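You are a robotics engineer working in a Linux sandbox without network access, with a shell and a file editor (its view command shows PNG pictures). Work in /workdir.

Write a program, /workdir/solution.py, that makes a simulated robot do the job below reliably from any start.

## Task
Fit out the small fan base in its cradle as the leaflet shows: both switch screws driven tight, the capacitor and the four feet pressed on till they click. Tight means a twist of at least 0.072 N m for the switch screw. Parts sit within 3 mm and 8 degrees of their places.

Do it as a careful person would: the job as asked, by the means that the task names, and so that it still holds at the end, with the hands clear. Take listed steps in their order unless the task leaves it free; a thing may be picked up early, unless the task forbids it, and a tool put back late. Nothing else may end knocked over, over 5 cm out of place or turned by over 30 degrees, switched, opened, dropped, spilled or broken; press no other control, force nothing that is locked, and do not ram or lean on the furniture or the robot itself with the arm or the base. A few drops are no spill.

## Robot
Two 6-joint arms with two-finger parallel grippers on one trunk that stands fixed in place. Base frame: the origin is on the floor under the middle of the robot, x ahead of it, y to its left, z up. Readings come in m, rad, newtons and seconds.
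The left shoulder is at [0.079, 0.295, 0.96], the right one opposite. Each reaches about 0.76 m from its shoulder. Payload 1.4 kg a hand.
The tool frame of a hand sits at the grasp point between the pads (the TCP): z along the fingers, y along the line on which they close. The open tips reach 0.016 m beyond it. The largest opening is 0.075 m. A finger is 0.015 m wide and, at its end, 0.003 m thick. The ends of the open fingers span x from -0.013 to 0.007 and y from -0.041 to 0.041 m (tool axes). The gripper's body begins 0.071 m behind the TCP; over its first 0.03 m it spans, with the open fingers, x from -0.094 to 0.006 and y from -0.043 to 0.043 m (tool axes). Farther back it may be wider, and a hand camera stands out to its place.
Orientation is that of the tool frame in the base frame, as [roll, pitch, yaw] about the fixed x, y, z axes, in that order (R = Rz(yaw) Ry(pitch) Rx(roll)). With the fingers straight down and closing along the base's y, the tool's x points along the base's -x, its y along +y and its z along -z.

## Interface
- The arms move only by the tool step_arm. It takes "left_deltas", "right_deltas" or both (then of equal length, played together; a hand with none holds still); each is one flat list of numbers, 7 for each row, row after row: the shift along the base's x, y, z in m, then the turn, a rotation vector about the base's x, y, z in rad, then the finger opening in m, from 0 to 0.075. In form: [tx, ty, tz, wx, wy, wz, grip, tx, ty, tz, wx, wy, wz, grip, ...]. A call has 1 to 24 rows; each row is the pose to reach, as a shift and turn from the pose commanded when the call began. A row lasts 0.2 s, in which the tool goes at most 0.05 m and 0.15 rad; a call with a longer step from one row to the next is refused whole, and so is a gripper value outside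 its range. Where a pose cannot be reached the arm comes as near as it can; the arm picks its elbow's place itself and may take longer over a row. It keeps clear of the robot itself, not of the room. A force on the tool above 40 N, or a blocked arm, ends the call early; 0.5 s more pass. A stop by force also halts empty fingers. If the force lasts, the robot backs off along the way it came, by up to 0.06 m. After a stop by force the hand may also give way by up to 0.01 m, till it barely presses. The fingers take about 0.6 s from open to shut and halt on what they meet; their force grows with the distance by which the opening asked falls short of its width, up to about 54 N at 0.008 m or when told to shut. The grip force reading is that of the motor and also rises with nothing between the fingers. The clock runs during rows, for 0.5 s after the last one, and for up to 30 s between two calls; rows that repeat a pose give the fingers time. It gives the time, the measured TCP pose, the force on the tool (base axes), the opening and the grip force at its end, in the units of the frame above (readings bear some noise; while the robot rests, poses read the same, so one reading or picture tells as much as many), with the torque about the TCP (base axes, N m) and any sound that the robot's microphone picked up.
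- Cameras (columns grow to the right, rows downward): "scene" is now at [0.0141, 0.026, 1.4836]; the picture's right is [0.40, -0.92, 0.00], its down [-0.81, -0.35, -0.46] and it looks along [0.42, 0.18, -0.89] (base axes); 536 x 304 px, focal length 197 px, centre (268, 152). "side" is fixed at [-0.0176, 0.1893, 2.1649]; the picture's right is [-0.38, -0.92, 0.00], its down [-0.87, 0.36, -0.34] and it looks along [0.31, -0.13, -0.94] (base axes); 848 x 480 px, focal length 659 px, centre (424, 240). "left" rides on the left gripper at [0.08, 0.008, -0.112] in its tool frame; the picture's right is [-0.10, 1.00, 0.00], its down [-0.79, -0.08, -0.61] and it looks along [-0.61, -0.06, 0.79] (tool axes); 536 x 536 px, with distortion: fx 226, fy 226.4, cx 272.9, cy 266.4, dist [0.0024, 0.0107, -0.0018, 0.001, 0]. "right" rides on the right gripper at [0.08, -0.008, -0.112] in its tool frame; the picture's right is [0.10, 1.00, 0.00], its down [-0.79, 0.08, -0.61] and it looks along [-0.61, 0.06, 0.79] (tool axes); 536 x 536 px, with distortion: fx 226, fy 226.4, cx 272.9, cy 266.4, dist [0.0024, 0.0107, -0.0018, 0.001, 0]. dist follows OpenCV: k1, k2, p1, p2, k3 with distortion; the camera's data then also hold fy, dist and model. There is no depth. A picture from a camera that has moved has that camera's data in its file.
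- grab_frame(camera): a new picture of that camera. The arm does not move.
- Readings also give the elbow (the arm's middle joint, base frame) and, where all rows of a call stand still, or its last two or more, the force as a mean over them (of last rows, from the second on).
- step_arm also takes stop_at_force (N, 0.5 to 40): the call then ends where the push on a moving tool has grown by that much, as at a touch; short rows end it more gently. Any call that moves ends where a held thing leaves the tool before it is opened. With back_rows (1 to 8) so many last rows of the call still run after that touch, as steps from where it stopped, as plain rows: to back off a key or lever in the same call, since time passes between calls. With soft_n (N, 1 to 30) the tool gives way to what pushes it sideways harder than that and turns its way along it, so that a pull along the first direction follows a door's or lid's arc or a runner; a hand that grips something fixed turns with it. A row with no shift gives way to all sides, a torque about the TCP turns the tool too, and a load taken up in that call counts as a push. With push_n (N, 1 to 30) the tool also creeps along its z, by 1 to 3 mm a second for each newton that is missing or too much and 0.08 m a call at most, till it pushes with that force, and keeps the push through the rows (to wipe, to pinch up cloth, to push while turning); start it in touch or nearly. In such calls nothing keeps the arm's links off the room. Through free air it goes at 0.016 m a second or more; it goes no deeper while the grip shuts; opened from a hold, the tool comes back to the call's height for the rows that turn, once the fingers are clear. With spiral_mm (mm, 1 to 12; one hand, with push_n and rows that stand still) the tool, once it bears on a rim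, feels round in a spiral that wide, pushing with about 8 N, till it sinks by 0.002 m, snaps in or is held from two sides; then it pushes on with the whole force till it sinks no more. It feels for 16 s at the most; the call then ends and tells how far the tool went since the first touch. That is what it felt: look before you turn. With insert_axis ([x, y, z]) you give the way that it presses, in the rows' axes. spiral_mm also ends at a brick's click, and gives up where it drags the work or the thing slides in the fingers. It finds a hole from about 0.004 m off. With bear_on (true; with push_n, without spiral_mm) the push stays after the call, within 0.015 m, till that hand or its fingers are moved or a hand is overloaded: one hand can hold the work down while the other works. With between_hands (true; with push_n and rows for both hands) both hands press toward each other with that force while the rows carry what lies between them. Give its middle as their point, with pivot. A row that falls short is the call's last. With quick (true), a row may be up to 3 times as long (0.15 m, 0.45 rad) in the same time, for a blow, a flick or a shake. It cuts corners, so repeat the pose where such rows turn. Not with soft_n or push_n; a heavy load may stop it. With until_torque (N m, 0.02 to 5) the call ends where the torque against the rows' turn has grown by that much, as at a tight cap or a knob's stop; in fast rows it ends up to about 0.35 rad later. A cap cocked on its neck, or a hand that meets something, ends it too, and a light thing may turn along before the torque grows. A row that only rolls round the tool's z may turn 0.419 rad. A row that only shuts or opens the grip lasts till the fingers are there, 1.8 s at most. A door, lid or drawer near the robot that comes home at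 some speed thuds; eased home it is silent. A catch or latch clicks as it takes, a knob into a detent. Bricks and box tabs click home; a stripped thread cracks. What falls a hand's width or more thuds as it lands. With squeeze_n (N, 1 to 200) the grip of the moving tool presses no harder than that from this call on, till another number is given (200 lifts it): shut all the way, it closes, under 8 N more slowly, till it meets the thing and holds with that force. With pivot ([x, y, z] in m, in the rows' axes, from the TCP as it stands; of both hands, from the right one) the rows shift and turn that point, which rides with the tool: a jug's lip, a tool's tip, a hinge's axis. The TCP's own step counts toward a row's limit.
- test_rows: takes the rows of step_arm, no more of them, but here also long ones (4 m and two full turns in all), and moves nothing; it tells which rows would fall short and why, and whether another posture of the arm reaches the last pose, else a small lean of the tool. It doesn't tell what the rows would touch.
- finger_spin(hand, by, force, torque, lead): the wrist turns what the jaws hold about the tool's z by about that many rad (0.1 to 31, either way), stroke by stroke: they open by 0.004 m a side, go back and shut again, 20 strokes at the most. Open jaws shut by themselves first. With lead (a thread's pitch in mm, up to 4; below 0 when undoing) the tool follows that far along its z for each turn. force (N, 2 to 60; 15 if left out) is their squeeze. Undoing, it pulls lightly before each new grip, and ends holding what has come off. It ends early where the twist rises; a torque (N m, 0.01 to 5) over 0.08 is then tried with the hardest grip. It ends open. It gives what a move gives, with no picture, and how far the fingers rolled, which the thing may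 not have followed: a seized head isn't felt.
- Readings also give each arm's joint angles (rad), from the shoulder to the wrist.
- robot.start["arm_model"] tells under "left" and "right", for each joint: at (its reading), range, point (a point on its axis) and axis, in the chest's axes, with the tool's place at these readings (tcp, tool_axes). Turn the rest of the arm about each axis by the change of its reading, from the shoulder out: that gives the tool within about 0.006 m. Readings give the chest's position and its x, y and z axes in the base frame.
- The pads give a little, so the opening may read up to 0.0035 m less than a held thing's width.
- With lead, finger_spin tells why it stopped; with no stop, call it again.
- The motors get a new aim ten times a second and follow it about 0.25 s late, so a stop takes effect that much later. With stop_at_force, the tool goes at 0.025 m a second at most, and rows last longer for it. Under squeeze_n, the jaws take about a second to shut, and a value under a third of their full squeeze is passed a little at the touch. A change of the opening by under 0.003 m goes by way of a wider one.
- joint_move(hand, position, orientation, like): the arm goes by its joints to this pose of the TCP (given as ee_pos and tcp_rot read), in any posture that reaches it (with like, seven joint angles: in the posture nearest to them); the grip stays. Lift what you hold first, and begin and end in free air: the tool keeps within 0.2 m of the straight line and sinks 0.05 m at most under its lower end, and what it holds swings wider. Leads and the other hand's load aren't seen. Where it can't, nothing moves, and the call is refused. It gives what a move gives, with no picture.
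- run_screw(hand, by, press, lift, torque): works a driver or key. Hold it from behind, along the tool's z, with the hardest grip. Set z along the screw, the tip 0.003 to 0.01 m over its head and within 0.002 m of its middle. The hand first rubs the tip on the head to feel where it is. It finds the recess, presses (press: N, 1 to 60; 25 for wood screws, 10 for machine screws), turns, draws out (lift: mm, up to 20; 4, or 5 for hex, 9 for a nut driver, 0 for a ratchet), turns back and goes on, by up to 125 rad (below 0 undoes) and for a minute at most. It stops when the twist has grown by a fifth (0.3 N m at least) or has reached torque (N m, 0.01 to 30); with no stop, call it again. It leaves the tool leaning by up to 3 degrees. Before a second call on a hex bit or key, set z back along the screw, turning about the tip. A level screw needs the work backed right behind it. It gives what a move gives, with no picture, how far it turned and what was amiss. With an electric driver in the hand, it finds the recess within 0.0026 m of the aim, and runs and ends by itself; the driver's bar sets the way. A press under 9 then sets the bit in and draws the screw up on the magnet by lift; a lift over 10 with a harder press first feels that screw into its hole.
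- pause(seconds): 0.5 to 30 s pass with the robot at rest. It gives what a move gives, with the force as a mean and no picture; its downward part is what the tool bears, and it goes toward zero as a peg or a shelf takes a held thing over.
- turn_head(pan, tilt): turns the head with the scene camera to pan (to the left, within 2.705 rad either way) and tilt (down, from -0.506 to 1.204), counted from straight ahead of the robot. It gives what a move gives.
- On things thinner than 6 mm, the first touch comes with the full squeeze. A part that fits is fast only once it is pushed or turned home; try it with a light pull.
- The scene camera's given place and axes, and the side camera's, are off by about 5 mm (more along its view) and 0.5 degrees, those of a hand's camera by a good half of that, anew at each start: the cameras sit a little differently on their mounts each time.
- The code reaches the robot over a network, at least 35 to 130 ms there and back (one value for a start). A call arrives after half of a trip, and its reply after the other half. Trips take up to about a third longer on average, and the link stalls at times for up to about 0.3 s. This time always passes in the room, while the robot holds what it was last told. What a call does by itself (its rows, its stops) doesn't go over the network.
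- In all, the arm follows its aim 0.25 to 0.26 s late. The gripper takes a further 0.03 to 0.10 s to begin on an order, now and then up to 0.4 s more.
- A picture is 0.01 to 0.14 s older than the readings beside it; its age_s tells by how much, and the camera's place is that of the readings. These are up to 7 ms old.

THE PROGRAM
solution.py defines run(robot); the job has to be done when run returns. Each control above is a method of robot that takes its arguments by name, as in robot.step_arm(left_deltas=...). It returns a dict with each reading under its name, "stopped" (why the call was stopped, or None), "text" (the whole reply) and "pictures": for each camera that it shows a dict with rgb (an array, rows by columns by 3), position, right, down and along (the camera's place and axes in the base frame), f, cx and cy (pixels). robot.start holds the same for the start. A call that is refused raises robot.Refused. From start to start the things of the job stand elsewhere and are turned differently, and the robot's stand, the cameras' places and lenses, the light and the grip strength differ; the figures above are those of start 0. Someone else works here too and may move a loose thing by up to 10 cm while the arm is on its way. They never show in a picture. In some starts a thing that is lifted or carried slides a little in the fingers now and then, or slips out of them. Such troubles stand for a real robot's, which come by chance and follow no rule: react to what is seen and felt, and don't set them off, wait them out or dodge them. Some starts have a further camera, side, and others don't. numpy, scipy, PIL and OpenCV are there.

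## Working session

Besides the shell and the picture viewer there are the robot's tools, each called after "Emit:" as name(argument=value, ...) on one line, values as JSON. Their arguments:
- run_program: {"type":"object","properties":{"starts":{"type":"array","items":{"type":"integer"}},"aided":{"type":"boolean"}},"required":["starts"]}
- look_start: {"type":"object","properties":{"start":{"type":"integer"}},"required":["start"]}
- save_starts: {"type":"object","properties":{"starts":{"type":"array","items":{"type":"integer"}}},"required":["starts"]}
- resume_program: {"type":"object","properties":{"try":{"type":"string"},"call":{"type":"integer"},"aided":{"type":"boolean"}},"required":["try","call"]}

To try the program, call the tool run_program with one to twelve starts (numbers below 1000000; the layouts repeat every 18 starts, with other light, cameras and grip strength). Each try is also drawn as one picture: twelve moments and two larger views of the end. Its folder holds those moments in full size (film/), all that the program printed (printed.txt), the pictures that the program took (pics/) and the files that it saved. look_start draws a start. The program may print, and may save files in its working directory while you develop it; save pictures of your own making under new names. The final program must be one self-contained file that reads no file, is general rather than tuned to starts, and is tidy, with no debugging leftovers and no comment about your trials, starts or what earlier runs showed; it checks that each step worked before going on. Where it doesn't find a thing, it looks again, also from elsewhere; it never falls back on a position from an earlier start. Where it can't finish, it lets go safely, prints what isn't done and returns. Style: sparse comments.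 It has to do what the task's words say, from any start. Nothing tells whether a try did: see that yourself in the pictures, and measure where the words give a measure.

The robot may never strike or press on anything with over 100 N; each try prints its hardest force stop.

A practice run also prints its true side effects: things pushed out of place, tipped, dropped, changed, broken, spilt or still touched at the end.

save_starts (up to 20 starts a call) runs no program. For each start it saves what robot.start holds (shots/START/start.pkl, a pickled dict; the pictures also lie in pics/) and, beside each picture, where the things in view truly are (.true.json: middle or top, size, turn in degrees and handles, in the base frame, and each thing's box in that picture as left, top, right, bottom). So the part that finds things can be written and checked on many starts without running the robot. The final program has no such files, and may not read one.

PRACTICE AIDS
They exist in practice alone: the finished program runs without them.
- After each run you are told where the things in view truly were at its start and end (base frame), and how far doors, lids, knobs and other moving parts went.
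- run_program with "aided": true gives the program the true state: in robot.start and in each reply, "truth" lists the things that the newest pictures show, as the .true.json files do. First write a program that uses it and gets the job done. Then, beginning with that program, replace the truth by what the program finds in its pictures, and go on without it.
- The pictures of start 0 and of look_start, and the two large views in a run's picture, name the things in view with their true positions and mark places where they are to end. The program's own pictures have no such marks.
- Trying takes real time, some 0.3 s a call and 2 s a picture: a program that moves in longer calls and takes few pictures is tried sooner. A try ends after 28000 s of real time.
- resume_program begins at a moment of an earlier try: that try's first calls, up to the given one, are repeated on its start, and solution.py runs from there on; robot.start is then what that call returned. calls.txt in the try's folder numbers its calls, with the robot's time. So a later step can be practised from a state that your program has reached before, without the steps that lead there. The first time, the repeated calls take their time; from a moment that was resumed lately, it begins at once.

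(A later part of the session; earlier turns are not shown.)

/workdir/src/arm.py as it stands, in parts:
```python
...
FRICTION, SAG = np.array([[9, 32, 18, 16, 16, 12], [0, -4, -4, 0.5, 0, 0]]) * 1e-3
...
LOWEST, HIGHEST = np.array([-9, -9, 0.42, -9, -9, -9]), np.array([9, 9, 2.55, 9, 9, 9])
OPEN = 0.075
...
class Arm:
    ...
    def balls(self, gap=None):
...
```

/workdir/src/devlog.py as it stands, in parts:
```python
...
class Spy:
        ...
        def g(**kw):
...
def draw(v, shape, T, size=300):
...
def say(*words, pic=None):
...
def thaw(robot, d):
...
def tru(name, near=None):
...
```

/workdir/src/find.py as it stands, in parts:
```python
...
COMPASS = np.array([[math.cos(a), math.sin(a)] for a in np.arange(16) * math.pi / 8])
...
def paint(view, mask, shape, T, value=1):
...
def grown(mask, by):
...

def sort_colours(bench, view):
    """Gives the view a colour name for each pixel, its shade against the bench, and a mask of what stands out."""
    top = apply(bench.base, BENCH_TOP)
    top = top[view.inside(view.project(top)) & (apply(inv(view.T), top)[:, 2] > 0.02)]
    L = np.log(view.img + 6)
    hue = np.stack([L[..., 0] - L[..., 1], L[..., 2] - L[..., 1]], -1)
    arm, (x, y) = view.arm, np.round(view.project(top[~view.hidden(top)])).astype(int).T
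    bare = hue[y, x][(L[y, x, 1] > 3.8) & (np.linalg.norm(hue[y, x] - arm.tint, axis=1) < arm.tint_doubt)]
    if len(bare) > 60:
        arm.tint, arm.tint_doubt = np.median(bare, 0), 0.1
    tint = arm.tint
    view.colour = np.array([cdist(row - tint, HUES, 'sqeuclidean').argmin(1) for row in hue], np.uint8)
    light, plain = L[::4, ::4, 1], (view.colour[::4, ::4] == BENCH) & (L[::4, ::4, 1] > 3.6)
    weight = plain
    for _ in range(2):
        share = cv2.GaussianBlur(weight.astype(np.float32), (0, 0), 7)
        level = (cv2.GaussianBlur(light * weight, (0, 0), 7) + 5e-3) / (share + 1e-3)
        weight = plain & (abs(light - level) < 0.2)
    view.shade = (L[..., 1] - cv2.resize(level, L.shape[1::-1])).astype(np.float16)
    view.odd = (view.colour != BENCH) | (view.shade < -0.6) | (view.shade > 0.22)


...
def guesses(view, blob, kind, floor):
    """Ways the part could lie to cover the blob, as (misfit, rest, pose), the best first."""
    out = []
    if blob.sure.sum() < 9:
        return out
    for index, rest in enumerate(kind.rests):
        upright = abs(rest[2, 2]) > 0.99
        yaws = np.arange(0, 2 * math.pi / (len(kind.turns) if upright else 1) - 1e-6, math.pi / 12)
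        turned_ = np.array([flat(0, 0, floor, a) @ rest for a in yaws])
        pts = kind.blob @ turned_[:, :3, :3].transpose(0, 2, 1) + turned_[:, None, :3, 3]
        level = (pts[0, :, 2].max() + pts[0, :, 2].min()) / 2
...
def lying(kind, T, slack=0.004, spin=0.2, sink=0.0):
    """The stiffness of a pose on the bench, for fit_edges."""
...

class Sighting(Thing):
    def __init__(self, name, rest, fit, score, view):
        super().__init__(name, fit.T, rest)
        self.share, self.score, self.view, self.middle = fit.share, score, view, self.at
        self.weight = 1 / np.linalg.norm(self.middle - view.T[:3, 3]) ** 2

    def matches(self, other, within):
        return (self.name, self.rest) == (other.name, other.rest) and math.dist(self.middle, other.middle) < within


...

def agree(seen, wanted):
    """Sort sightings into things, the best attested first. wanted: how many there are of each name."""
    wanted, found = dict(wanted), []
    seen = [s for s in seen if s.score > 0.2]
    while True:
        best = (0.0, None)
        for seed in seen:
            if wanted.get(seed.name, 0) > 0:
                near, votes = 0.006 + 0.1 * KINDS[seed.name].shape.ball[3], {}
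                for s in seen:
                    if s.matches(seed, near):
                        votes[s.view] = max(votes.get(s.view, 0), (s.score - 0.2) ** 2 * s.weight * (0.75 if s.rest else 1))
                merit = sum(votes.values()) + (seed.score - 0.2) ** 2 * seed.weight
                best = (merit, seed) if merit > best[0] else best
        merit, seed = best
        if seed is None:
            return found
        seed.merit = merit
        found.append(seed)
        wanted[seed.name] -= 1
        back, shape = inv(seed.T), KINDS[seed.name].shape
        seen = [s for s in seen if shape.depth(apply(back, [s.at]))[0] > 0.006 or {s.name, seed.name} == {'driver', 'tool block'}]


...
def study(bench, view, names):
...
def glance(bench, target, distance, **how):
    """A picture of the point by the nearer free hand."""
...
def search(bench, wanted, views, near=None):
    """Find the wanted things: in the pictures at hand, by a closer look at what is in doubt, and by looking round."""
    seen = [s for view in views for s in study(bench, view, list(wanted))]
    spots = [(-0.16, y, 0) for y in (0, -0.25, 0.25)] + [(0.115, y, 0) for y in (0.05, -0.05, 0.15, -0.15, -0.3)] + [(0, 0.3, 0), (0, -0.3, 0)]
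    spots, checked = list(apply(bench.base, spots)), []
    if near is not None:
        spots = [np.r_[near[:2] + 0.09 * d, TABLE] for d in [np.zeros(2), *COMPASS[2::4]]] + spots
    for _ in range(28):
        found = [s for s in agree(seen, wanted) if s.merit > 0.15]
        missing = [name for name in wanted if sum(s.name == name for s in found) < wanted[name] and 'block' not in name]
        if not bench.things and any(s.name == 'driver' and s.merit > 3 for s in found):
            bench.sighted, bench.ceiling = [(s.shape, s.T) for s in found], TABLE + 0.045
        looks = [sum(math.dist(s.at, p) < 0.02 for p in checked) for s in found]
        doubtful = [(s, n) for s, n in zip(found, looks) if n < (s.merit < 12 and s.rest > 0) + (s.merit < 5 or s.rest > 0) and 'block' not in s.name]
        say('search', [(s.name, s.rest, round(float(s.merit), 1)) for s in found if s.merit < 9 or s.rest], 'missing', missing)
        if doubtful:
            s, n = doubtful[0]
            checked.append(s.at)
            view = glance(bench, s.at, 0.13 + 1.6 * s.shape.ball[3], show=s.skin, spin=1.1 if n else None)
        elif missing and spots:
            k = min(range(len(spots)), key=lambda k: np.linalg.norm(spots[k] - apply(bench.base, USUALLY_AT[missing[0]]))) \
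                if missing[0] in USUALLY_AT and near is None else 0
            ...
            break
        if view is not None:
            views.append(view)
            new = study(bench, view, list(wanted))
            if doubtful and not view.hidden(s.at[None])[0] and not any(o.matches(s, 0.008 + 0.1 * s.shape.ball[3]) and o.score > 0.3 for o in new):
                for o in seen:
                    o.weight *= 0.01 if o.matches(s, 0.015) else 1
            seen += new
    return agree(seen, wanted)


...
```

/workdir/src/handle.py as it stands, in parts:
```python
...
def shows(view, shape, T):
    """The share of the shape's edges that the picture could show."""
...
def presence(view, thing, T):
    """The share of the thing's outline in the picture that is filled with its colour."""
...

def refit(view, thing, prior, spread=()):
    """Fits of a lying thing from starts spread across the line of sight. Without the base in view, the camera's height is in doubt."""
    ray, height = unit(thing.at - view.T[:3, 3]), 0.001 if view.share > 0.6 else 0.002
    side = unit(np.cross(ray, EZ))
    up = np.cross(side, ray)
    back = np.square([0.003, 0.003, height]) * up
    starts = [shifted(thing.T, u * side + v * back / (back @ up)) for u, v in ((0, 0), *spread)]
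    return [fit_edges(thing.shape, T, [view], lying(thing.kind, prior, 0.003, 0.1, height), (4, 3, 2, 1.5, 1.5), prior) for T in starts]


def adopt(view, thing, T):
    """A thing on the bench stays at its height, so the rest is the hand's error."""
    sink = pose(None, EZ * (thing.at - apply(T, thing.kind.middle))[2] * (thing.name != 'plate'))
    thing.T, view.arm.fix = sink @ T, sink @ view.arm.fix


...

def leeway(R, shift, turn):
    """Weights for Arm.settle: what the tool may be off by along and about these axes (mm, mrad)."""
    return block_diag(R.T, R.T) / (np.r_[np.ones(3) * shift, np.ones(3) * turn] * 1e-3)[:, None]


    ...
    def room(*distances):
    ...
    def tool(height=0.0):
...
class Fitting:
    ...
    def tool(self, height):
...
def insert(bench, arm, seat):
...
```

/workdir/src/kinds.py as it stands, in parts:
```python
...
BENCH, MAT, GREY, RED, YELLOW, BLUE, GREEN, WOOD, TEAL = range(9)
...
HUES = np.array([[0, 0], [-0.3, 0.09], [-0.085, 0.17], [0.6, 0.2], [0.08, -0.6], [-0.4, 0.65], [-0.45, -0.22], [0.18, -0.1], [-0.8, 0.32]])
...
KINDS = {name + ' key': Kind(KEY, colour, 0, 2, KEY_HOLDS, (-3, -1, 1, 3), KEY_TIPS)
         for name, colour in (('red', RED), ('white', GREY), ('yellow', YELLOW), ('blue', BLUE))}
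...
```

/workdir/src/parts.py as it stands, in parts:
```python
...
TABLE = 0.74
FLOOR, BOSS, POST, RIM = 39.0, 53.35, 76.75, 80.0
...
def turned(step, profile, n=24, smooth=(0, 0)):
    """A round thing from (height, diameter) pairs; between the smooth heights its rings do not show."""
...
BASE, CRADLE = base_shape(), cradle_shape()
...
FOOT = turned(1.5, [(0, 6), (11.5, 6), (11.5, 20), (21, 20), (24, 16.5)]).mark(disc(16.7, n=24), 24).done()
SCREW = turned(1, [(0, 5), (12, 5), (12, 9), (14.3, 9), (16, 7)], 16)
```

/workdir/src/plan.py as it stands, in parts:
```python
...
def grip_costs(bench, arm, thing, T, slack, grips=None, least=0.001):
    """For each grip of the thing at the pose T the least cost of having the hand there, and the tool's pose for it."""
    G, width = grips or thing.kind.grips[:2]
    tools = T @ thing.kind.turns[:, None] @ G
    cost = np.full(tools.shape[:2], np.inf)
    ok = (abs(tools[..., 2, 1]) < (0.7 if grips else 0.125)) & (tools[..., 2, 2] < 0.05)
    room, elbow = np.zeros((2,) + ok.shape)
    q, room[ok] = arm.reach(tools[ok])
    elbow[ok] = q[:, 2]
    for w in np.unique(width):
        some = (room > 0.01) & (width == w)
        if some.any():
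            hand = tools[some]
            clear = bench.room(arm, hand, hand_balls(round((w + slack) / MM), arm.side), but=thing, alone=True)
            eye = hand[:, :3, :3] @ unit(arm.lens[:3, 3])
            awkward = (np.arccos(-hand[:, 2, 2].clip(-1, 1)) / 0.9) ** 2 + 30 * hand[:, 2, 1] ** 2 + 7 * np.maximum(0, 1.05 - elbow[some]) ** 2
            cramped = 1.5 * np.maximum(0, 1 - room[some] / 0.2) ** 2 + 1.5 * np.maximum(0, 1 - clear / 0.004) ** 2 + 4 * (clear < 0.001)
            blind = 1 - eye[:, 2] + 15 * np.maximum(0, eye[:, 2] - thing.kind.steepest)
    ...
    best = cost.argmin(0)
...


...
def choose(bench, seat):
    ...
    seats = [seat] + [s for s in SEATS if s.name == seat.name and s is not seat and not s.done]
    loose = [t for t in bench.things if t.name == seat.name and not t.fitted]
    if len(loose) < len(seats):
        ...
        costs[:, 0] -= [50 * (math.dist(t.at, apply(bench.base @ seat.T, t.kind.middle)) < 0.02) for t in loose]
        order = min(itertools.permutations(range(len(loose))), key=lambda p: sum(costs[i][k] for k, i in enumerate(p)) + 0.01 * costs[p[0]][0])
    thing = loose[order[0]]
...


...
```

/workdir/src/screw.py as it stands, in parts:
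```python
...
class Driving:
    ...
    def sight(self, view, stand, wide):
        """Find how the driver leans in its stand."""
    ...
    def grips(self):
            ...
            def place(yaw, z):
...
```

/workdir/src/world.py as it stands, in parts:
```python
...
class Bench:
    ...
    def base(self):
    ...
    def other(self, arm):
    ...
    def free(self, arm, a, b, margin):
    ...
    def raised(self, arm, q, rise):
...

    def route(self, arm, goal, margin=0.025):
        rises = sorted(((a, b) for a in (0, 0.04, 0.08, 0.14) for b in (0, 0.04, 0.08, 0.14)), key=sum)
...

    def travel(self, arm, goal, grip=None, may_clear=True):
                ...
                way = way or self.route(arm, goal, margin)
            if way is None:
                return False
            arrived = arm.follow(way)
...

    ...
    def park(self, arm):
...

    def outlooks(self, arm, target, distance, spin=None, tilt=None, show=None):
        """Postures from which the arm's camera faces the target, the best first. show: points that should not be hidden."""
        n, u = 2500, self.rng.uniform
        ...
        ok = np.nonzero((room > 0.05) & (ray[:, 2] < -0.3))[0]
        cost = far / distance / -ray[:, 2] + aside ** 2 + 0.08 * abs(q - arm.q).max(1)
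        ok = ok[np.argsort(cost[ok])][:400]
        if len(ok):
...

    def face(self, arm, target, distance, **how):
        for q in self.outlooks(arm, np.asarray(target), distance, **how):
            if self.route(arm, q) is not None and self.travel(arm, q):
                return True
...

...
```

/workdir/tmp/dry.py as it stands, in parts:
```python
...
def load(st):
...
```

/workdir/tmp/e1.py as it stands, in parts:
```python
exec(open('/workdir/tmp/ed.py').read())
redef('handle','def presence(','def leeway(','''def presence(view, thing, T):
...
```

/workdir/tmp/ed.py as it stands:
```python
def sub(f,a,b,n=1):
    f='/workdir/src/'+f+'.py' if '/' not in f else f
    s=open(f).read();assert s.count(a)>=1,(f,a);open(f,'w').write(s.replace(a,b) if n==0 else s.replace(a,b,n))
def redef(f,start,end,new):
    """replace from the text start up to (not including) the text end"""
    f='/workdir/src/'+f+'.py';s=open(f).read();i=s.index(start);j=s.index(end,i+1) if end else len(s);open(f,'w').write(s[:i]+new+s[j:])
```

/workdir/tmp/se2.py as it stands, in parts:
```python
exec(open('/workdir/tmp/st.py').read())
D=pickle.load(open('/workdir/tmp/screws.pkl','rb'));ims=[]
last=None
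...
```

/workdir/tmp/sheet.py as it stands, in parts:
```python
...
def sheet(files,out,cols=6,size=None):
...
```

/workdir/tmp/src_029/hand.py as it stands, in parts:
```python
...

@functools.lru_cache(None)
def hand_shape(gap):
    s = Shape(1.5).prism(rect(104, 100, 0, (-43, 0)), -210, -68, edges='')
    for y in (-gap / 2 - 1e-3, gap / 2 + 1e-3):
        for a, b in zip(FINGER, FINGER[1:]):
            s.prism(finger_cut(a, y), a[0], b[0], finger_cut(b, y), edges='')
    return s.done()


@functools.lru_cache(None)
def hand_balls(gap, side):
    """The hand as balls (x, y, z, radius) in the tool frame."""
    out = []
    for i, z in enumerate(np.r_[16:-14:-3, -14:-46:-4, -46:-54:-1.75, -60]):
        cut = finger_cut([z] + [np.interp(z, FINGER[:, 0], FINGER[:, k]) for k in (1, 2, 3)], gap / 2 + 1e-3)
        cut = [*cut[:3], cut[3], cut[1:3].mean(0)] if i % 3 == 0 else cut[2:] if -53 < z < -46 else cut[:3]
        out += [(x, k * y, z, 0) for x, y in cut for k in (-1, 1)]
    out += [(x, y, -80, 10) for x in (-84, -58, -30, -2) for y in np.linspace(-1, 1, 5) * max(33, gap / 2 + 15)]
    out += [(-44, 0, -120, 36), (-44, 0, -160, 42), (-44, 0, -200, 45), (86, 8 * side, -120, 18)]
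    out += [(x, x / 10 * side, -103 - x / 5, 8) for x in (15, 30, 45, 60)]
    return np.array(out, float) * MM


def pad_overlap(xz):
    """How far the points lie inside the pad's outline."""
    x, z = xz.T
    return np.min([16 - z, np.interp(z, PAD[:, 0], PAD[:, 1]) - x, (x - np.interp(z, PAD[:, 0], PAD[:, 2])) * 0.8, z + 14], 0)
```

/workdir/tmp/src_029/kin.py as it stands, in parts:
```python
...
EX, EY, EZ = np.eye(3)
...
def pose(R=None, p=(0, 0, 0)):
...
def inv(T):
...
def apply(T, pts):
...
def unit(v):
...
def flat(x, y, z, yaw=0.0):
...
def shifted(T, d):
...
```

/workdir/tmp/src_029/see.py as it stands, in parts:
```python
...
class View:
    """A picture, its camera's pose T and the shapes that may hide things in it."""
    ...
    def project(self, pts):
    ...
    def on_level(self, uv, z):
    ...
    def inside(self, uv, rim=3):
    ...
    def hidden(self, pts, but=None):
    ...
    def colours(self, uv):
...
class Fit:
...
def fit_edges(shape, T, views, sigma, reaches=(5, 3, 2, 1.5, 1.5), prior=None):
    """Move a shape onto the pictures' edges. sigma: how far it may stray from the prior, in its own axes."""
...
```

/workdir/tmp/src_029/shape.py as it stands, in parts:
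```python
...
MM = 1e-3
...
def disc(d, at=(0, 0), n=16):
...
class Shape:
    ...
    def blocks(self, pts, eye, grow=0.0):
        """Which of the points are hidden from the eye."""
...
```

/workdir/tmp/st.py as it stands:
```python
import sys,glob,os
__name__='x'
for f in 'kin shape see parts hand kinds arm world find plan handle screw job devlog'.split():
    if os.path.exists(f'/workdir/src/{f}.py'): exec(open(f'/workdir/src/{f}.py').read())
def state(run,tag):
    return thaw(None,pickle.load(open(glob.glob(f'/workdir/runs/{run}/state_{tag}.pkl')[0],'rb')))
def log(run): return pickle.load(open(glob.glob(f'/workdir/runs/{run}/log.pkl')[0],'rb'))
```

View /workdir/tmp/sheet.png

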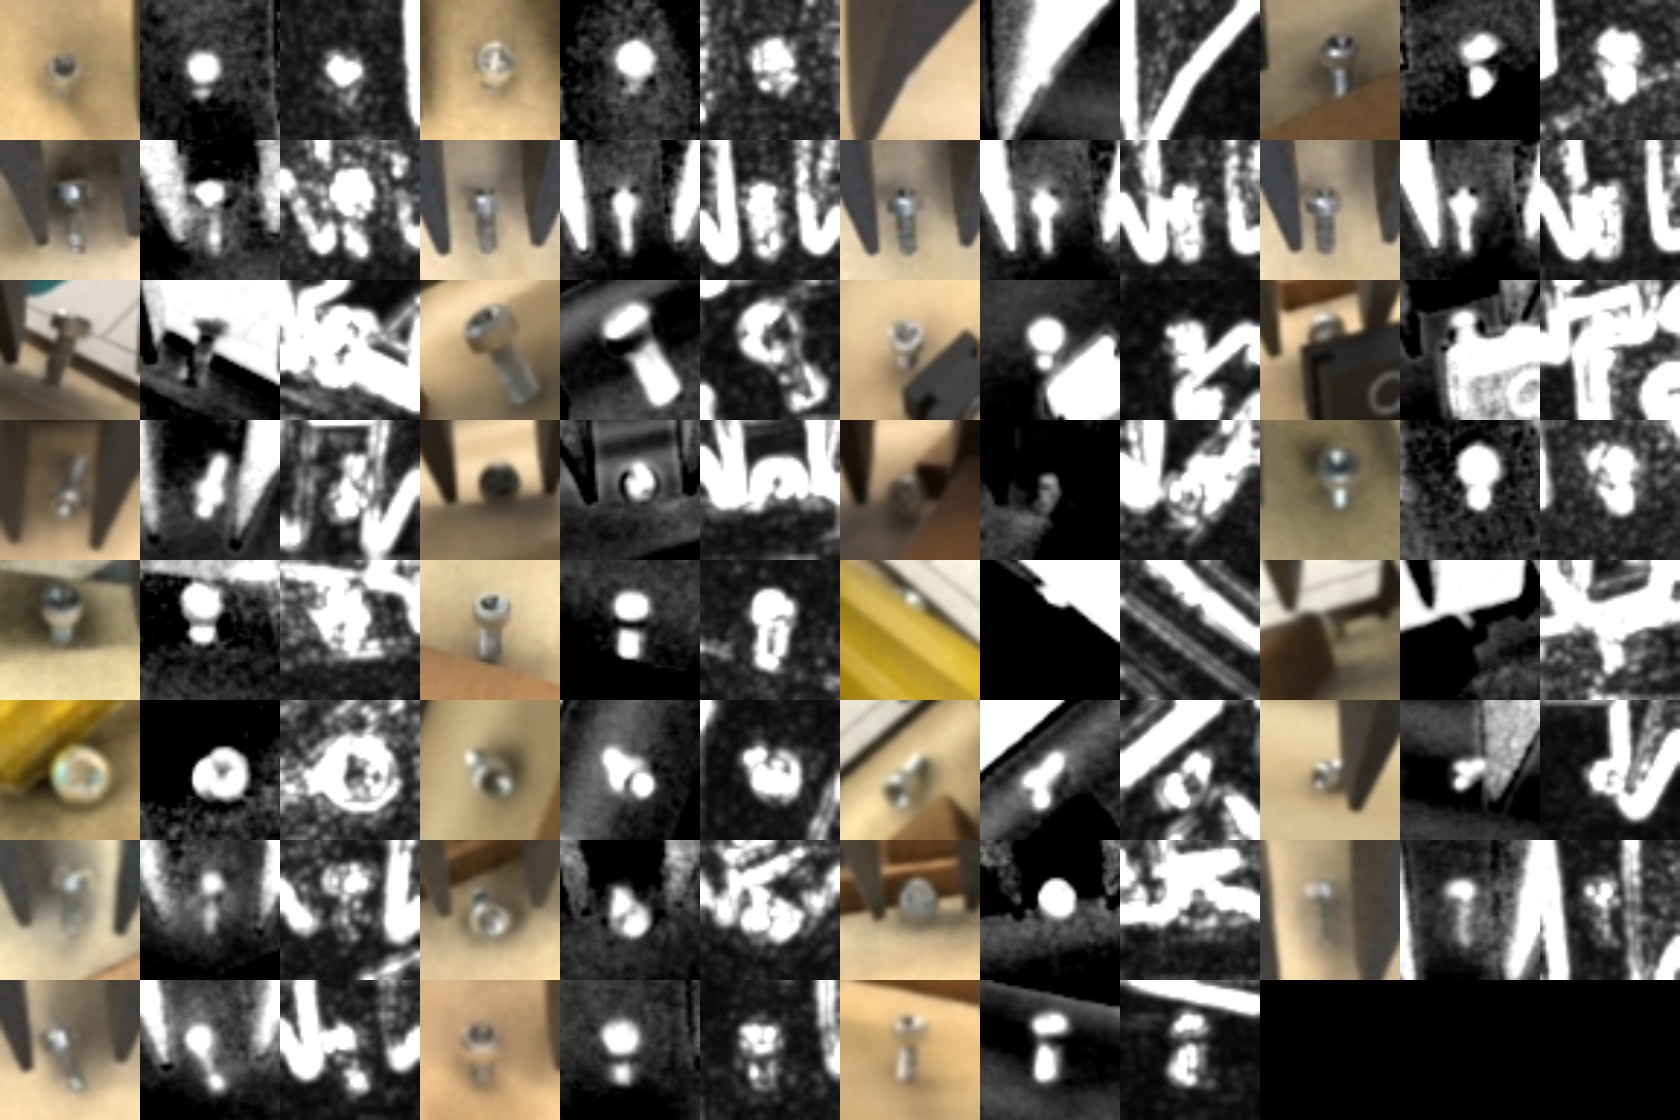

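```bash
cd /workdir && cat > tmp/e2.py <<'E'
exec(open('/workdir/tmp/ed.py').read())
sub('parts','''SCREW = turned(1, [(0, 5), (12, 5), (12, 9), (14.3, 9), (16, 7)], 16)''','''SCREW_PROFILE = [(0, 5), (12, 5), (12, 9), (14.3, 9), (16, 7)]
SCREW = turned(1, SCREW_PROFILE, 16)''')
sub('find','''class Sighting(Thing):''','''@functools.lru_cache(None)
def screw_facets():
    """Small patches of the screw's surface: their places, and their normals scaled by their areas."""
    line, ring = np.array([(0, 0), *SCREW_PROFILE, (16, 0)]) * (MM, MM / 2), np.c_[disc(2, n=40), np.zeros(40)]
    pts, normals = [], []
    for a, b in zip(line, line[1:]):
        n = math.ceil(math.dist(a, b) / 0.0005)
        for z, r in a + np.outer(np.arange(n) + 0.5, b - a) / n:
            pts.append(ring * r + EZ * z)
            normals.append((ring * (b - a)[0] - EZ * (b - a)[1]) / n * r * math.pi / 20)
    return np.vstack(pts), np.vstack(normals)


class Glint:
    """A screw mirrors its ground, except on the faces that mirror the room: these show as a greyer patch round the place."""

    def __init__(self, view, at, within):
        self.view, self.scale = view, view.f[0] / max(0.05, apply(inv(view.T), at)[2])
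        self.size = 2 * int((within + 0.011) * self.scale) + 1
        self.corner = np.round(view.project(at)[0]) - self.size // 2
        uv = np.indices((self.size,) * 2)[::-1].transpose(1, 2, 0) + self.corner
        L, ground = np.log(view.colours(uv) + 6), HUES[TEAL if at[2] > TABLE + 0.035 else BENCH]
        hue, way = L[..., ::2] - L[..., 1:2] - view.arm.tint - ground, HUES[GREY] - ground
        grey = hue @ way / (way @ way)
        grey -= np.median(grey[abs(grey) < 0.6]) if (abs(grey) < 0.6).any() else 0
        width = int(0.013 * self.scale) | 1
        large = cv2.morphologyEx((grey > 0.45).astype(np.uint8), cv2.MORPH_OPEN, cv2.getStructuringElement(cv2.MORPH_ELLIPSE, (width, width)))
        hands = paint(view, np.zeros(view.rgb.shape[:2], np.uint8), *view.hiders[0][:2])
        unknown = grown(large, 1) | grown(cv2.remap(hands, *np.float32(uv.transpose(2, 0, 1)), cv2.INTER_NEAREST), 2) | (abs(hue @ unit(way[::-1] * (1, -1))) > 0.3)
        uv = uv.reshape(-1, 2)
        unknown |= (view.hidden(view.on_level(uv, at[2])) | ~view.inside(uv)).reshape(grey.shape)
        self.known = np.float32(~unknown)
        self.field = np.float32(np.clip(grey / 0.65, 0, 1) - 0.45) * self.known

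    def template(self, T):
        eye, (pts, normals) = apply(inv(T), self.view.T[:3, 3]), screw_facets()
        ray = unit(KINDS['screw'].middle - eye)
        facing = -normals @ ray
        ok = facing > 0
        ok[ok] = ~SCREW.blocks(pts[ok], eye, -0.0003)
        rise = (ray + 2 * normals * (facing / np.sum(normals ** 2, 1))[:, None]) @ T[2, :3]
        shine = np.maximum(np.clip(0.5 + 2 * rise, 0, 1), 0.6 * (pts[:, 2] < 0.0118))
        uv, half = self.view.project(apply(T, np.vstack([KINDS['screw'].middle, pts[ok]]))), int(0.011 * self.scale)
        picture = np.histogram2d(*(uv[1:] - uv[0]).T[::-1], [np.arange(-half - 0.5, half + 1)] * 2, weights=(shine * facing)[ok])[0]
        return cv2.GaussianBlur(np.float32(picture * self.scale ** 2), (0, 0), 0.7), uv[0] - self.corner

    def match(self, T, doubt):
        """Slide the screw over the patch; doubt: how far it may be from T along x, y and z. The share tells how well it is filled."""
        template, centre = self.template(T)
        at = apply(T, KINDS['screw'].middle)
        J = (self.view.project(at + np.eye(3) * MM) - self.view.project(at)).T / MM * doubt
        moves = (np.indices(self.field.shape)[::-1].transpose(1, 2, 0) - centre) @ np.linalg.pinv(J).T
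        match = cv2.filter2D(self.field, -1, template, borderType=cv2.BORDER_CONSTANT) / (0.001 * self.scale) ** 2
        score = match - 0.6 * np.sum(moves ** 2, 2)
        best = np.unravel_index(score.argmax(), score.shape)
        weight = np.exp((score - score[best]) / 0.7)
        area = cv2.filter2D(self.known, -1, template, borderType=cv2.BORDER_CONSTANT)[best] / (0.001 * self.scale) ** 2
        return Fit(shifted(T, np.average(moves, (0, 1), weight[..., None] * np.ones(3)) * doubt), None, match[best] / (area + 3) + 0.45, area, score[best])


class Sighting(Thing):''')
E
python tmp/e2.py; cat > tmp/se.py <<'E'
exec(open('/workdir/tmp/st.py').read())
D=pickle.load(open('/workdir/tmp/screws.pkl','rb'));rng=np.random.default_rng(1);ims=[];K=KINDS['screw'];res=[];tints={}
class A: pass
t0=time.time()
for o in D:
    v=View.__new__(View);vars(v).update(o['view']);v.hiders=[({'BASE':BASE,'CRADLE':CRADLE,'hand':hand_shape(round(v.gap/MM))}[h[0]],h[1],h[2]) for h in v.hiders if h[0]]
    L=np.log(v.img+6);v.arm=A();v.arm.tint=np.median((L[...,::2]-L[...,1:2])[~v.odd],0)
    r=0 if o['tilt']<20 else 1 if o['tilt']<100 else 2
    if shows(v,SCREW,flat(*o['at'][:2],TABLE)@K.rests[0])<0.5: continue
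    at=o['at']+rng.normal(0,1,3)*(1.5,1.5,0)*MM;g=Glint(v,at,0.012)
    F=[(g.match(flat(*at[:2],TABLE,y)@K.rests[k],np.array([0.003,0.003,0.002])),k) for k in range(3) for y in (np.arange(24)*math.pi/12 if k==1 else [0])]
    f,k=max(F,key=lambda x:x[0].score);m=f.score-max(x[0].score for x in F if x[1]!=k)
    res.append((r,k,m,f.share,f.score))
    im=draw(v,SCREW,f.T,125);cv2.putText(im,'%s.%d %d>%d'%(o['run'][9:],o['n'],r,k),(2,11),0,0.4,(0,0,255) if r!=k else (255,0,0),1);cv2.putText(im,'%.2f %.0f m%.1f'%(f.share,f.score,m),(2,121),0,0.4,(255,0,0),1);ims.append(im)
res=np.array(res);print(len(res),time.time()-t0,(res[:,0]==res[:,1]).mean())
ims=ims[:126]
while len(ims)%14: ims.append(ims[0]*0)
cv2.imwrite('/workdir/tmp/sheet.png',np.vstack([np.hstack(ims[i:i+14]) for i in range(0,len(ims),14)]))
E
time python tmp/se.py 0
```

```text
131 10.404357194900513 0.7251908396946565
real	0m11.002s
user	0m11.005s
sys	0m0.188s
```

View /workdir/tmp/sheet.png

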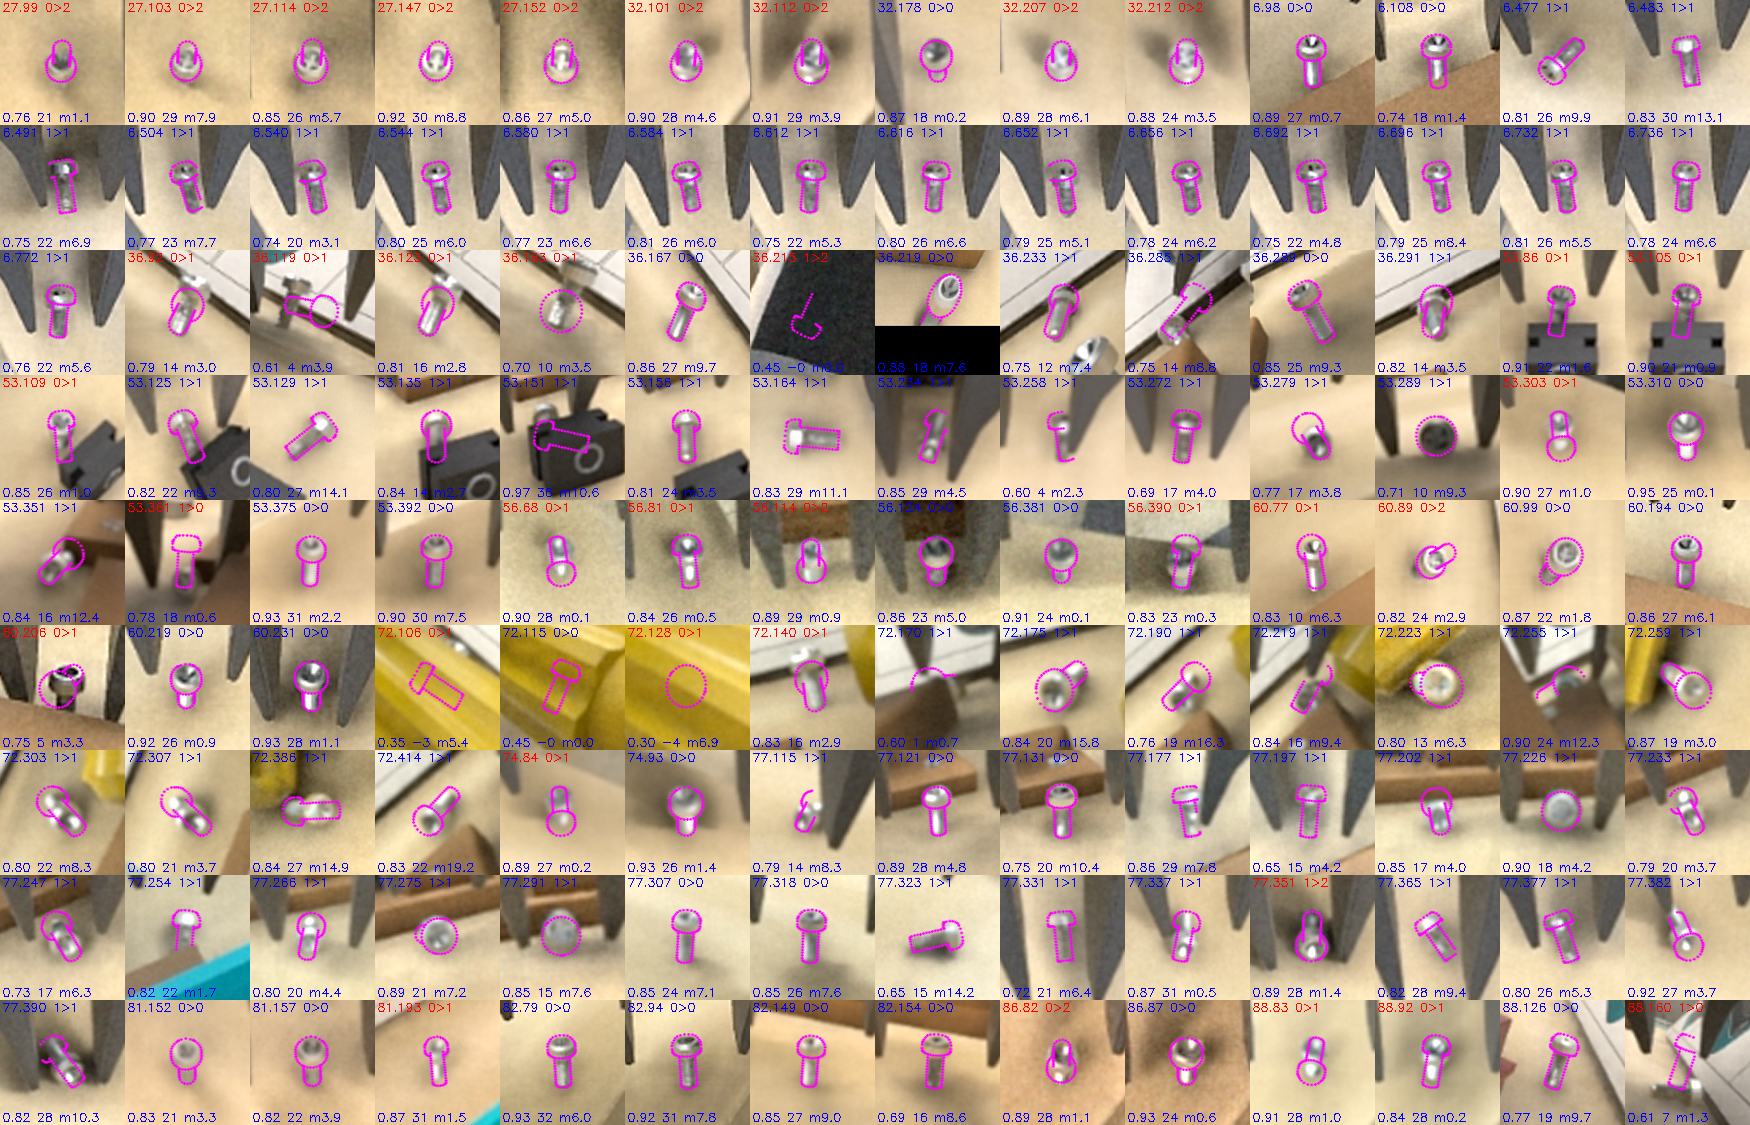

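```bash
cd /workdir && cat > tmp/e3.py <<'E'
exec(open('/workdir/tmp/ed.py').read())
sub('find','None, match[best] / (area + 3) + 0.45, area, score[best])\n','''None, 0.2 + 2 * match[best] / (area + 3), area, score[best])


def screw_ways(views, at):
    """The ways a screw near the point may lie, as (score, rest, pose), by the closest pictures together; the best first."""
    views = [v for v in views if v.inside(v.project(at))[0] and apply(inv(v.T), at)[2] > 0.05 and not v.hidden(at[None])[0]] or views
    first, *others = [Glint(view, at, 0.012) for view in sorted(views, key=lambda v: math.dist(v.T[:3, 3], at))[:4]]
    floor, ways = TABLE + FLOOR * MM * (at[2] > TABLE + 0.035), []
    for rest, yaw in [(0, 0), (2, 0)] + [(1, k * math.pi / 12) for k in range(24)]:
        fit = first.match(flat(at[0], at[1], floor, yaw) @ KINDS['screw'].rests[rest], (0.004, 0.004, 0.0003))
        ways.append((fit.score + sum(glint.match(fit.T, 0.002).score for glint in others) - (0, 1.5, 7)[rest], rest, fit.T))
    return sorted(ways, key=lambda way: -way[0])


def lead(ways, T):
    """By how much the ways in which the screw points as at T are ahead of the others."""
    alike = np.array([way[2][:3, 2] @ T[:3, 2] > 0.8 for way in ways])
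    scores = np.array([way[0] for way in ways])
    return scores[alike].max(initial=-99) - scores[~alike].max()
''')
sub('find','''        return (self.name, self.rest) == (other.name, other.rest) and math.dist(self.middle, other.middle) < within''',
'''        return self.name == other.name and (self.rest == other.rest or self.name == 'screw') and math.dist(self.middle, other.middle) < within''')
sub('find','''def agree(seen, wanted):
    """Sort sightings into things, the best attested first. wanted: how many there are of each name."""''','''def agree(seen, wanted, tipped):
    """Sort sightings into things, the best attested first. wanted: how many there are of each name; tipped: the odds of a block on its side."""''')
sub('find','(0.75 if s.rest else 1))','(1 if not s.rest else 0.75 if s.kind.round else tipped))')
sub('find','sum(votes.values()) + (seed.score - 0.2) ** 2 * seed.weight','sum(votes.values()) + votes[seed.view] * seed.score')
sub('find','''    spots, checked = list(apply(bench.base, spots)), []''','''    spots, checked, tipped = list(apply(bench.base, spots)), [], 0.6 if bench.things else 0.15''')
sub('find','agree(seen, wanted) if s.merit','agree(seen, wanted, tipped) if s.merit')
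sub('find',"s.name == 'driver' and s.merit > 3","s.name == 'driver' and s.merit > 1")
sub('find','''        doubtful = [(s, n) for s, n in zip(found, looks) if n < (s.merit < 12 and s.rest > 0) + (s.merit < 5 or s.rest > 0) and 'block' not in s.name]''',
'''        odd = [s.rest > 0 and s.name != 'screw' for s in found]
        doubtful = [(s, n) for s, n, o in zip(found, looks, odd) if n < (s.merit < 12 and o) + (s.merit < 5 or o) and 'block' not in s.name]''')
sub('find','''    return agree(seen, wanted)
''','''    found = agree(seen, wanted, tipped)
    for screw in (s for s in found if s.name == 'screw' and s.merit > 0.15):
        for spin in (1.2, -1.2, None):
            ways = screw_ways(views, screw.at)
            _, screw.rest, screw.T = ways[0]
            say('screw ways', screw.rest, 'score %.0f lead %.1f' % (ways[0][0], lead(ways, screw.T)), screw.T[:3, 2], tru('screw', screw.at))
            view = glance(bench, screw.at, 0.14, show=screw.skin, spin=spin, slant=0.6) if spin and lead(ways, screw.T) < 6 else None
            views += [view] * (view is not None)
    return found
''')
redef('handle','def refit(','def adopt(','''def refit(view, thing, prior, spread=()):
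    """Fits of a lying thing from starts spread across the line of sight. Without the base in view, the camera's height is in doubt."""
    ray, doubt = unit(thing.at - view.T[:3, 3]), np.array([0.003, 0.003, 0.001 if view.share > 0.6 else 0.002])
    if thing.name == 'screw':
        glint, middle = Glint(view, thing.at, 0.009), pose(None, thing.at)
        turns = (0, -0.15, 0.15, -0.3, 0.3) if len(spread) and thing.rest == 1 else (0,)
        return [glint.match(middle @ flat(0, 0, 0, turn) @ inv(middle) @ thing.T, doubt) for turn in turns]
    side = unit(np.cross(ray, EZ))
    up = np.cross(side, ray)
    starts = [shifted(thing.T, u * side + v * doubt ** 2 * up / (doubt ** 2 @ up ** 2)) for u, v in ((0, 0), *spread)]
    return [fit_edges(thing.shape, T, [view], lying(thing.kind, prior, 0.003, 0.1, doubt[2]), (4, 3, 2, 1.5, 1.5), prior) for T in starts]


''')
redef('handle','''    sort_colours(bench, view)
    fits =''','def leeway(','''    fits = refit(view, thing, thing.T, [*COMPASS[::4] * 0.0025, *COMPASS[1::2] * 0.004])
    if thing.name == 'screw':
        fit = max(fits, key=lambda fit: fit.score)
        ahead = lead(screw_ways([view], apply(fit.T, thing.kind.middle)), fit.T)
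        there = fit.share > 0.5 and ahead > -6
        say('confirm screw', 'share %.2f lead %.1f base %.2f' % (fit.share, ahead, view.share), (fit.T - thing.T)[:3, 3] * 1e3, pic=(view, thing.shape, fit.T))
    else:
        sort_colours(bench, view)
        fit, filled = max(((fit, presence(view, thing, fit.T)) for fit in fits), key=lambda f: f[0].score / max(f[0].count, 20) + f[1])
        say('confirm', thing.name, 'share %.2f presence %.2f base %.2f' % (fit.share, filled, view.share), (fit.T - thing.T)[:3, 3] * 1e3, pic=(view, thing.shape, fit.T))
        there = fit.share > 0.6 and filled > 0.2 or fit.share > 0.35 and filled > 0.55
        if there and fit.share < 0.8 and len(thing.kind.rests) > 1:
            T, at, thing.T = thing.T, thing.at, None
            there = not any(s.rest != thing.rest and math.dist(s.at, at) < 0.02 and s.score > 0.3 and s.share > fit.share + 0.15
                            for s in study(bench, view, [thing.name]))
            thing.T = T
    if there:
        adopt(view, thing, fit.T)
    return bool(there)


''')
# outlook slant
sub('world','spin=None, tilt=None, show=None):','spin=None, tilt=None, show=None, slant=None):')
sub('world','''the best first. show: points that should not be hidden."""''','''the best first.
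        show: points that should not be hidden. slant: the line of sight's angle from upright."""''')
sub('world','''        cost = far / distance / -ray[:, 2] + aside ** 2 + 0.08 * abs(q - arm.q).max(1)
''','''        cost = far / distance / -ray[:, 2] if slant is None else far / distance + 6 * (np.arccos(-ray[:, 2]) - slant) ** 2
        cost += aside ** 2 + 0.08 * abs(q - arm.q).max(1)
''')
# escape
redef('world','    def route(self, arm, goal, margin=0.025):','            if way is None:\n                return False','''    def way_clear(self, arm, q):
        """The posture and small steps on from it, each to where there is the most room."""
        path = [q]
        while len(path) < 10 and self.room(arm, arm.tool(path[-1]))[0] < 0.028:
            ends = path[-1] + self.rng.normal(0, 1, (80, 6)) * (0.012, 0.02, 0.04, 0.04, 0.04, 0.04)
            ends = ends.clip(np.maximum(arm.chain.lo + FRICTION, LOWEST), arm.chain.hi - FRICTION)
            tools = np.array([arm.tool(p) for end in ends for p in ((path[-1] + end) / 2, end)])
            path.append(ends[(self.room(arm, tools) + 0.1 * tools[:, 2, 3]).reshape(-1, 2).sum(1).argmax()])
        return path

    def route(self, arm, start, goal, margin=0.025):
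        rises = sorted(((a, b) for a in (0, 0.04, 0.08, 0.14) for b in (0, 0.04, 0.08, 0.14)), key=sum)
        for hub in (False, True):
            for a, b in rises:
                way = [self.raised(arm, start, a)] * (a > 0) + [self.raised(arm, goal, b)] * (b > 0) + [goal]
                if hub:
                    middle = (start + goal) / 2
                    way.insert(int(a > 0), np.r_[middle[0], 0.25, 1.3, 1.3, middle[4:]])
                if all(self.free(arm, p, q, margin) for p, q in zip([start] + way, way)):
                    return way
        return None

    def travel(self, arm, goal, grip=None, may_clear=True):
        arm.grip = arm.grip if grip is None else min(grip, OPEN)
        for _ in range(2):
            way = self.route(arm, arm.q, goal)
            if way is None and may_clear:
                self.park(self.other(arm))
                way = self.route(arm, arm.q, goal)
            if way is None:
                say('winding')
                out, into = self.way_clear(arm, arm.q), self.way_clear(arm, goal)
                way = next(filter(None, (self.route(arm, out[-1], into[-1], margin) for margin in (0.025, 0.012, 0.004))), None)
                way = way and out[1:] + way + into[-2::-1]
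''')
sub('world','self.route(arm, q) is not None and self.travel(arm, q)','self.route(arm, self.way_clear(arm, arm.q)[-1], q) is not None and self.travel(arm, q)')
sub('plan','''itertools.permutations(range(len(loose)))''','''itertools.permutations(range(len(loose)), len(seats))''')
sub('plan',"if t.name == seat.name and not t.fitted]","if t.name == seat.name and t.T is not None and not t.fitted]")
sub('plan','''            hand = tools[some]
            clear = bench.room(arm, hand, hand_balls(round((w + slack) / MM), arm.side), but=thing, alone=True)
''','''            hand, balls = tools[some], hand_balls(round((w + slack) / MM), arm.side)
            tips, behind = (bench.room(arm, hand, balls[(balls[:, 2] > -0.015) == near], but=thing, alone=True) for near in (True, False))
            clear = np.minimum(tips, behind)
''')
sub('plan','''            blind =''','''            cramped += 3 * (least > 0) * np.maximum(0, 1 - behind / 0.012) ** 2
            blind =''')
E
python tmp/e3.py; cat > tmp/far.py <<'E'
exec(open('/workdir/tmp/st.py').read())
for st in range(18):
    W=thaw(None,pickle.load(open(f'/workdir/tmp/tb{st}.pkl','rb')))
    for a in W.arms: a.fix=np.eye(4)
    out=[]
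    for t in W.things:
        if 'block' in t.name or t.name=='driver': continue
        c=[(grip_costs(W,a,t,t.T,0.009)[0]+t.kind.grips[2]).min() for a in W.arms]
        if min(c)>5: out.append('%s%s %s'%(t.name,np.round(apply(inv(W.base),t.at)[:2]*1e3).astype(int),np.round(c,1)))
    print(st,np.round(W.base[:2,3]*1e3),'; '.join(out),flush=True)
E
time python tmp/far.py
```

```text
0 [562. 143.] screw[ 130 -111] [inf inf]
1 [560. 136.] yellow key[  6 132] [inf inf]; grommet[ 96 129] [inf inf]
2 [446. 427.] 
3 [525. 134.] foot[103 -64] [inf inf]
4 [527. 126.] red key[131 112] [inf inf]; yellow key[116 -64] [inf inf]
5 [613.  42.] terminal[ 124 -154] [inf inf]
6 [514. 201.] screw[123 -72] [inf inf]
7 [605. 143.] foot[ 124 -149] [inf inf]; foot[  69 -154] [inf inf]
8 [564. 134.] weight[  87 -172] [inf inf]
9 [360. 495.] yellow key[-103  -40] [inf inf]
10 [624.  82.] red key[-102  -48] [inf inf]; grommet[-156  151] [inf inf]
11 [520. 181.] foot[121 -12] [inf inf]
12 [522.  84.] blue key[109  72] [inf inf]
13 [607. 135.] yellow key[ 98 138] [inf inf]; weight[ 106 -162] [inf inf]; screw[107 -47] [inf inf]
14 [451. 143.] 
15 [566. 141.] weight[120 -20] [inf inf]
16 [528.  37.] screw[137 -51] [inf inf]
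17 [561.  43.] 
real	1m0.105s
user	1m6.417s
sys	0m0.209s
```

```bash
cd /workdir && cat > tmp/far.py <<'E'
exec(open('/workdir/tmp/st.py').read())
best={}
for d in sorted(glob.glob('/workdir/runs/0[23]*_start*/state_survey.pkl')):
    run=d.split('/')[-2];best.setdefault(int(run.split('start')[1])%18,[]).append(run)
for st in range(18):
  for run in best.get(st,[])[-1:]:
    W=state(run,'survey')
    for a in W.arms: a.fix=np.eye(4)
    out=[]
    for t in W.things:
        if 'block' in t.name or t.name=='driver': continue
        c=[(grip_costs(W,a,t,t.T,0.009)[0]+t.kind.grips[2]).min() for a in W.arms]
        if min(c)>5: out.append('%s%s %s'%(t.name,np.round(apply(inv(W.base),t.at)[:2]*1e3).astype(int),np.round(c,1)))
    print(st,run,np.round(W.base[:2,3]*1e3),'; '.join(out),flush=True)
E
time python tmp/far.py; ls tmp/tb*.pkl | head -3; grep -l "tb{" tmp/*.py; ls shots | tr '\n' ' '
```

```text
0 030_start72 [564. 142.] screw[ 130 -111] [inf inf]
1 030_start73 [561. 136.] grommet[ 96 129] [inf inf]
2 030_start74 [447. 425.] 
3 030_start75 [526. 133.] foot[103 -64] [inf inf]
4 030_start76 [529. 124.] red key[131 113] [inf inf]; yellow key[117 -65] [inf inf]
5 030_start77 [613.  43.] terminal[ 124 -154] [inf inf]
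6 029_start60 [514. 201.] screw[125 -74] [inf inf]
7 030_start79 [607. 141.] foot[ 123 -149] [inf inf]; foot[  69 -153] [inf inf]
9 030_start81 [360. 497.] yellow key[-102  -39] [inf inf]
10 030_start82 [625.  82.] 
12 030_start84 [523.  85.] blue key[109  72] [inf inf]
13 029_start49 [609. 135.] yellow key[ 98 134] [inf inf]; weight[ 106 -163] [inf inf]; screw[107 -47] [inf inf]
14 030_start86 [454. 144.] 
15 029_start51 [567. 142.] weight[120 -20] [inf inf]
16 030_start88 [529.  37.] screw[138 -50] [inf inf]
17 029_start53 [562.  42.] 
tmp/tb0.pkl
tmp/tb1.pkl
tmp/tb10.pkl
tmp/dry.py
tmp/g1.py
tmp/g2.py
tmp/g3.py
tmp/v3.py
0 1 10 11 12 13 14 15 16 17 2 3 4 5 6 7 8 9 
real	0m59.139s
user	1m4.713s
sys	0m0.181s
```

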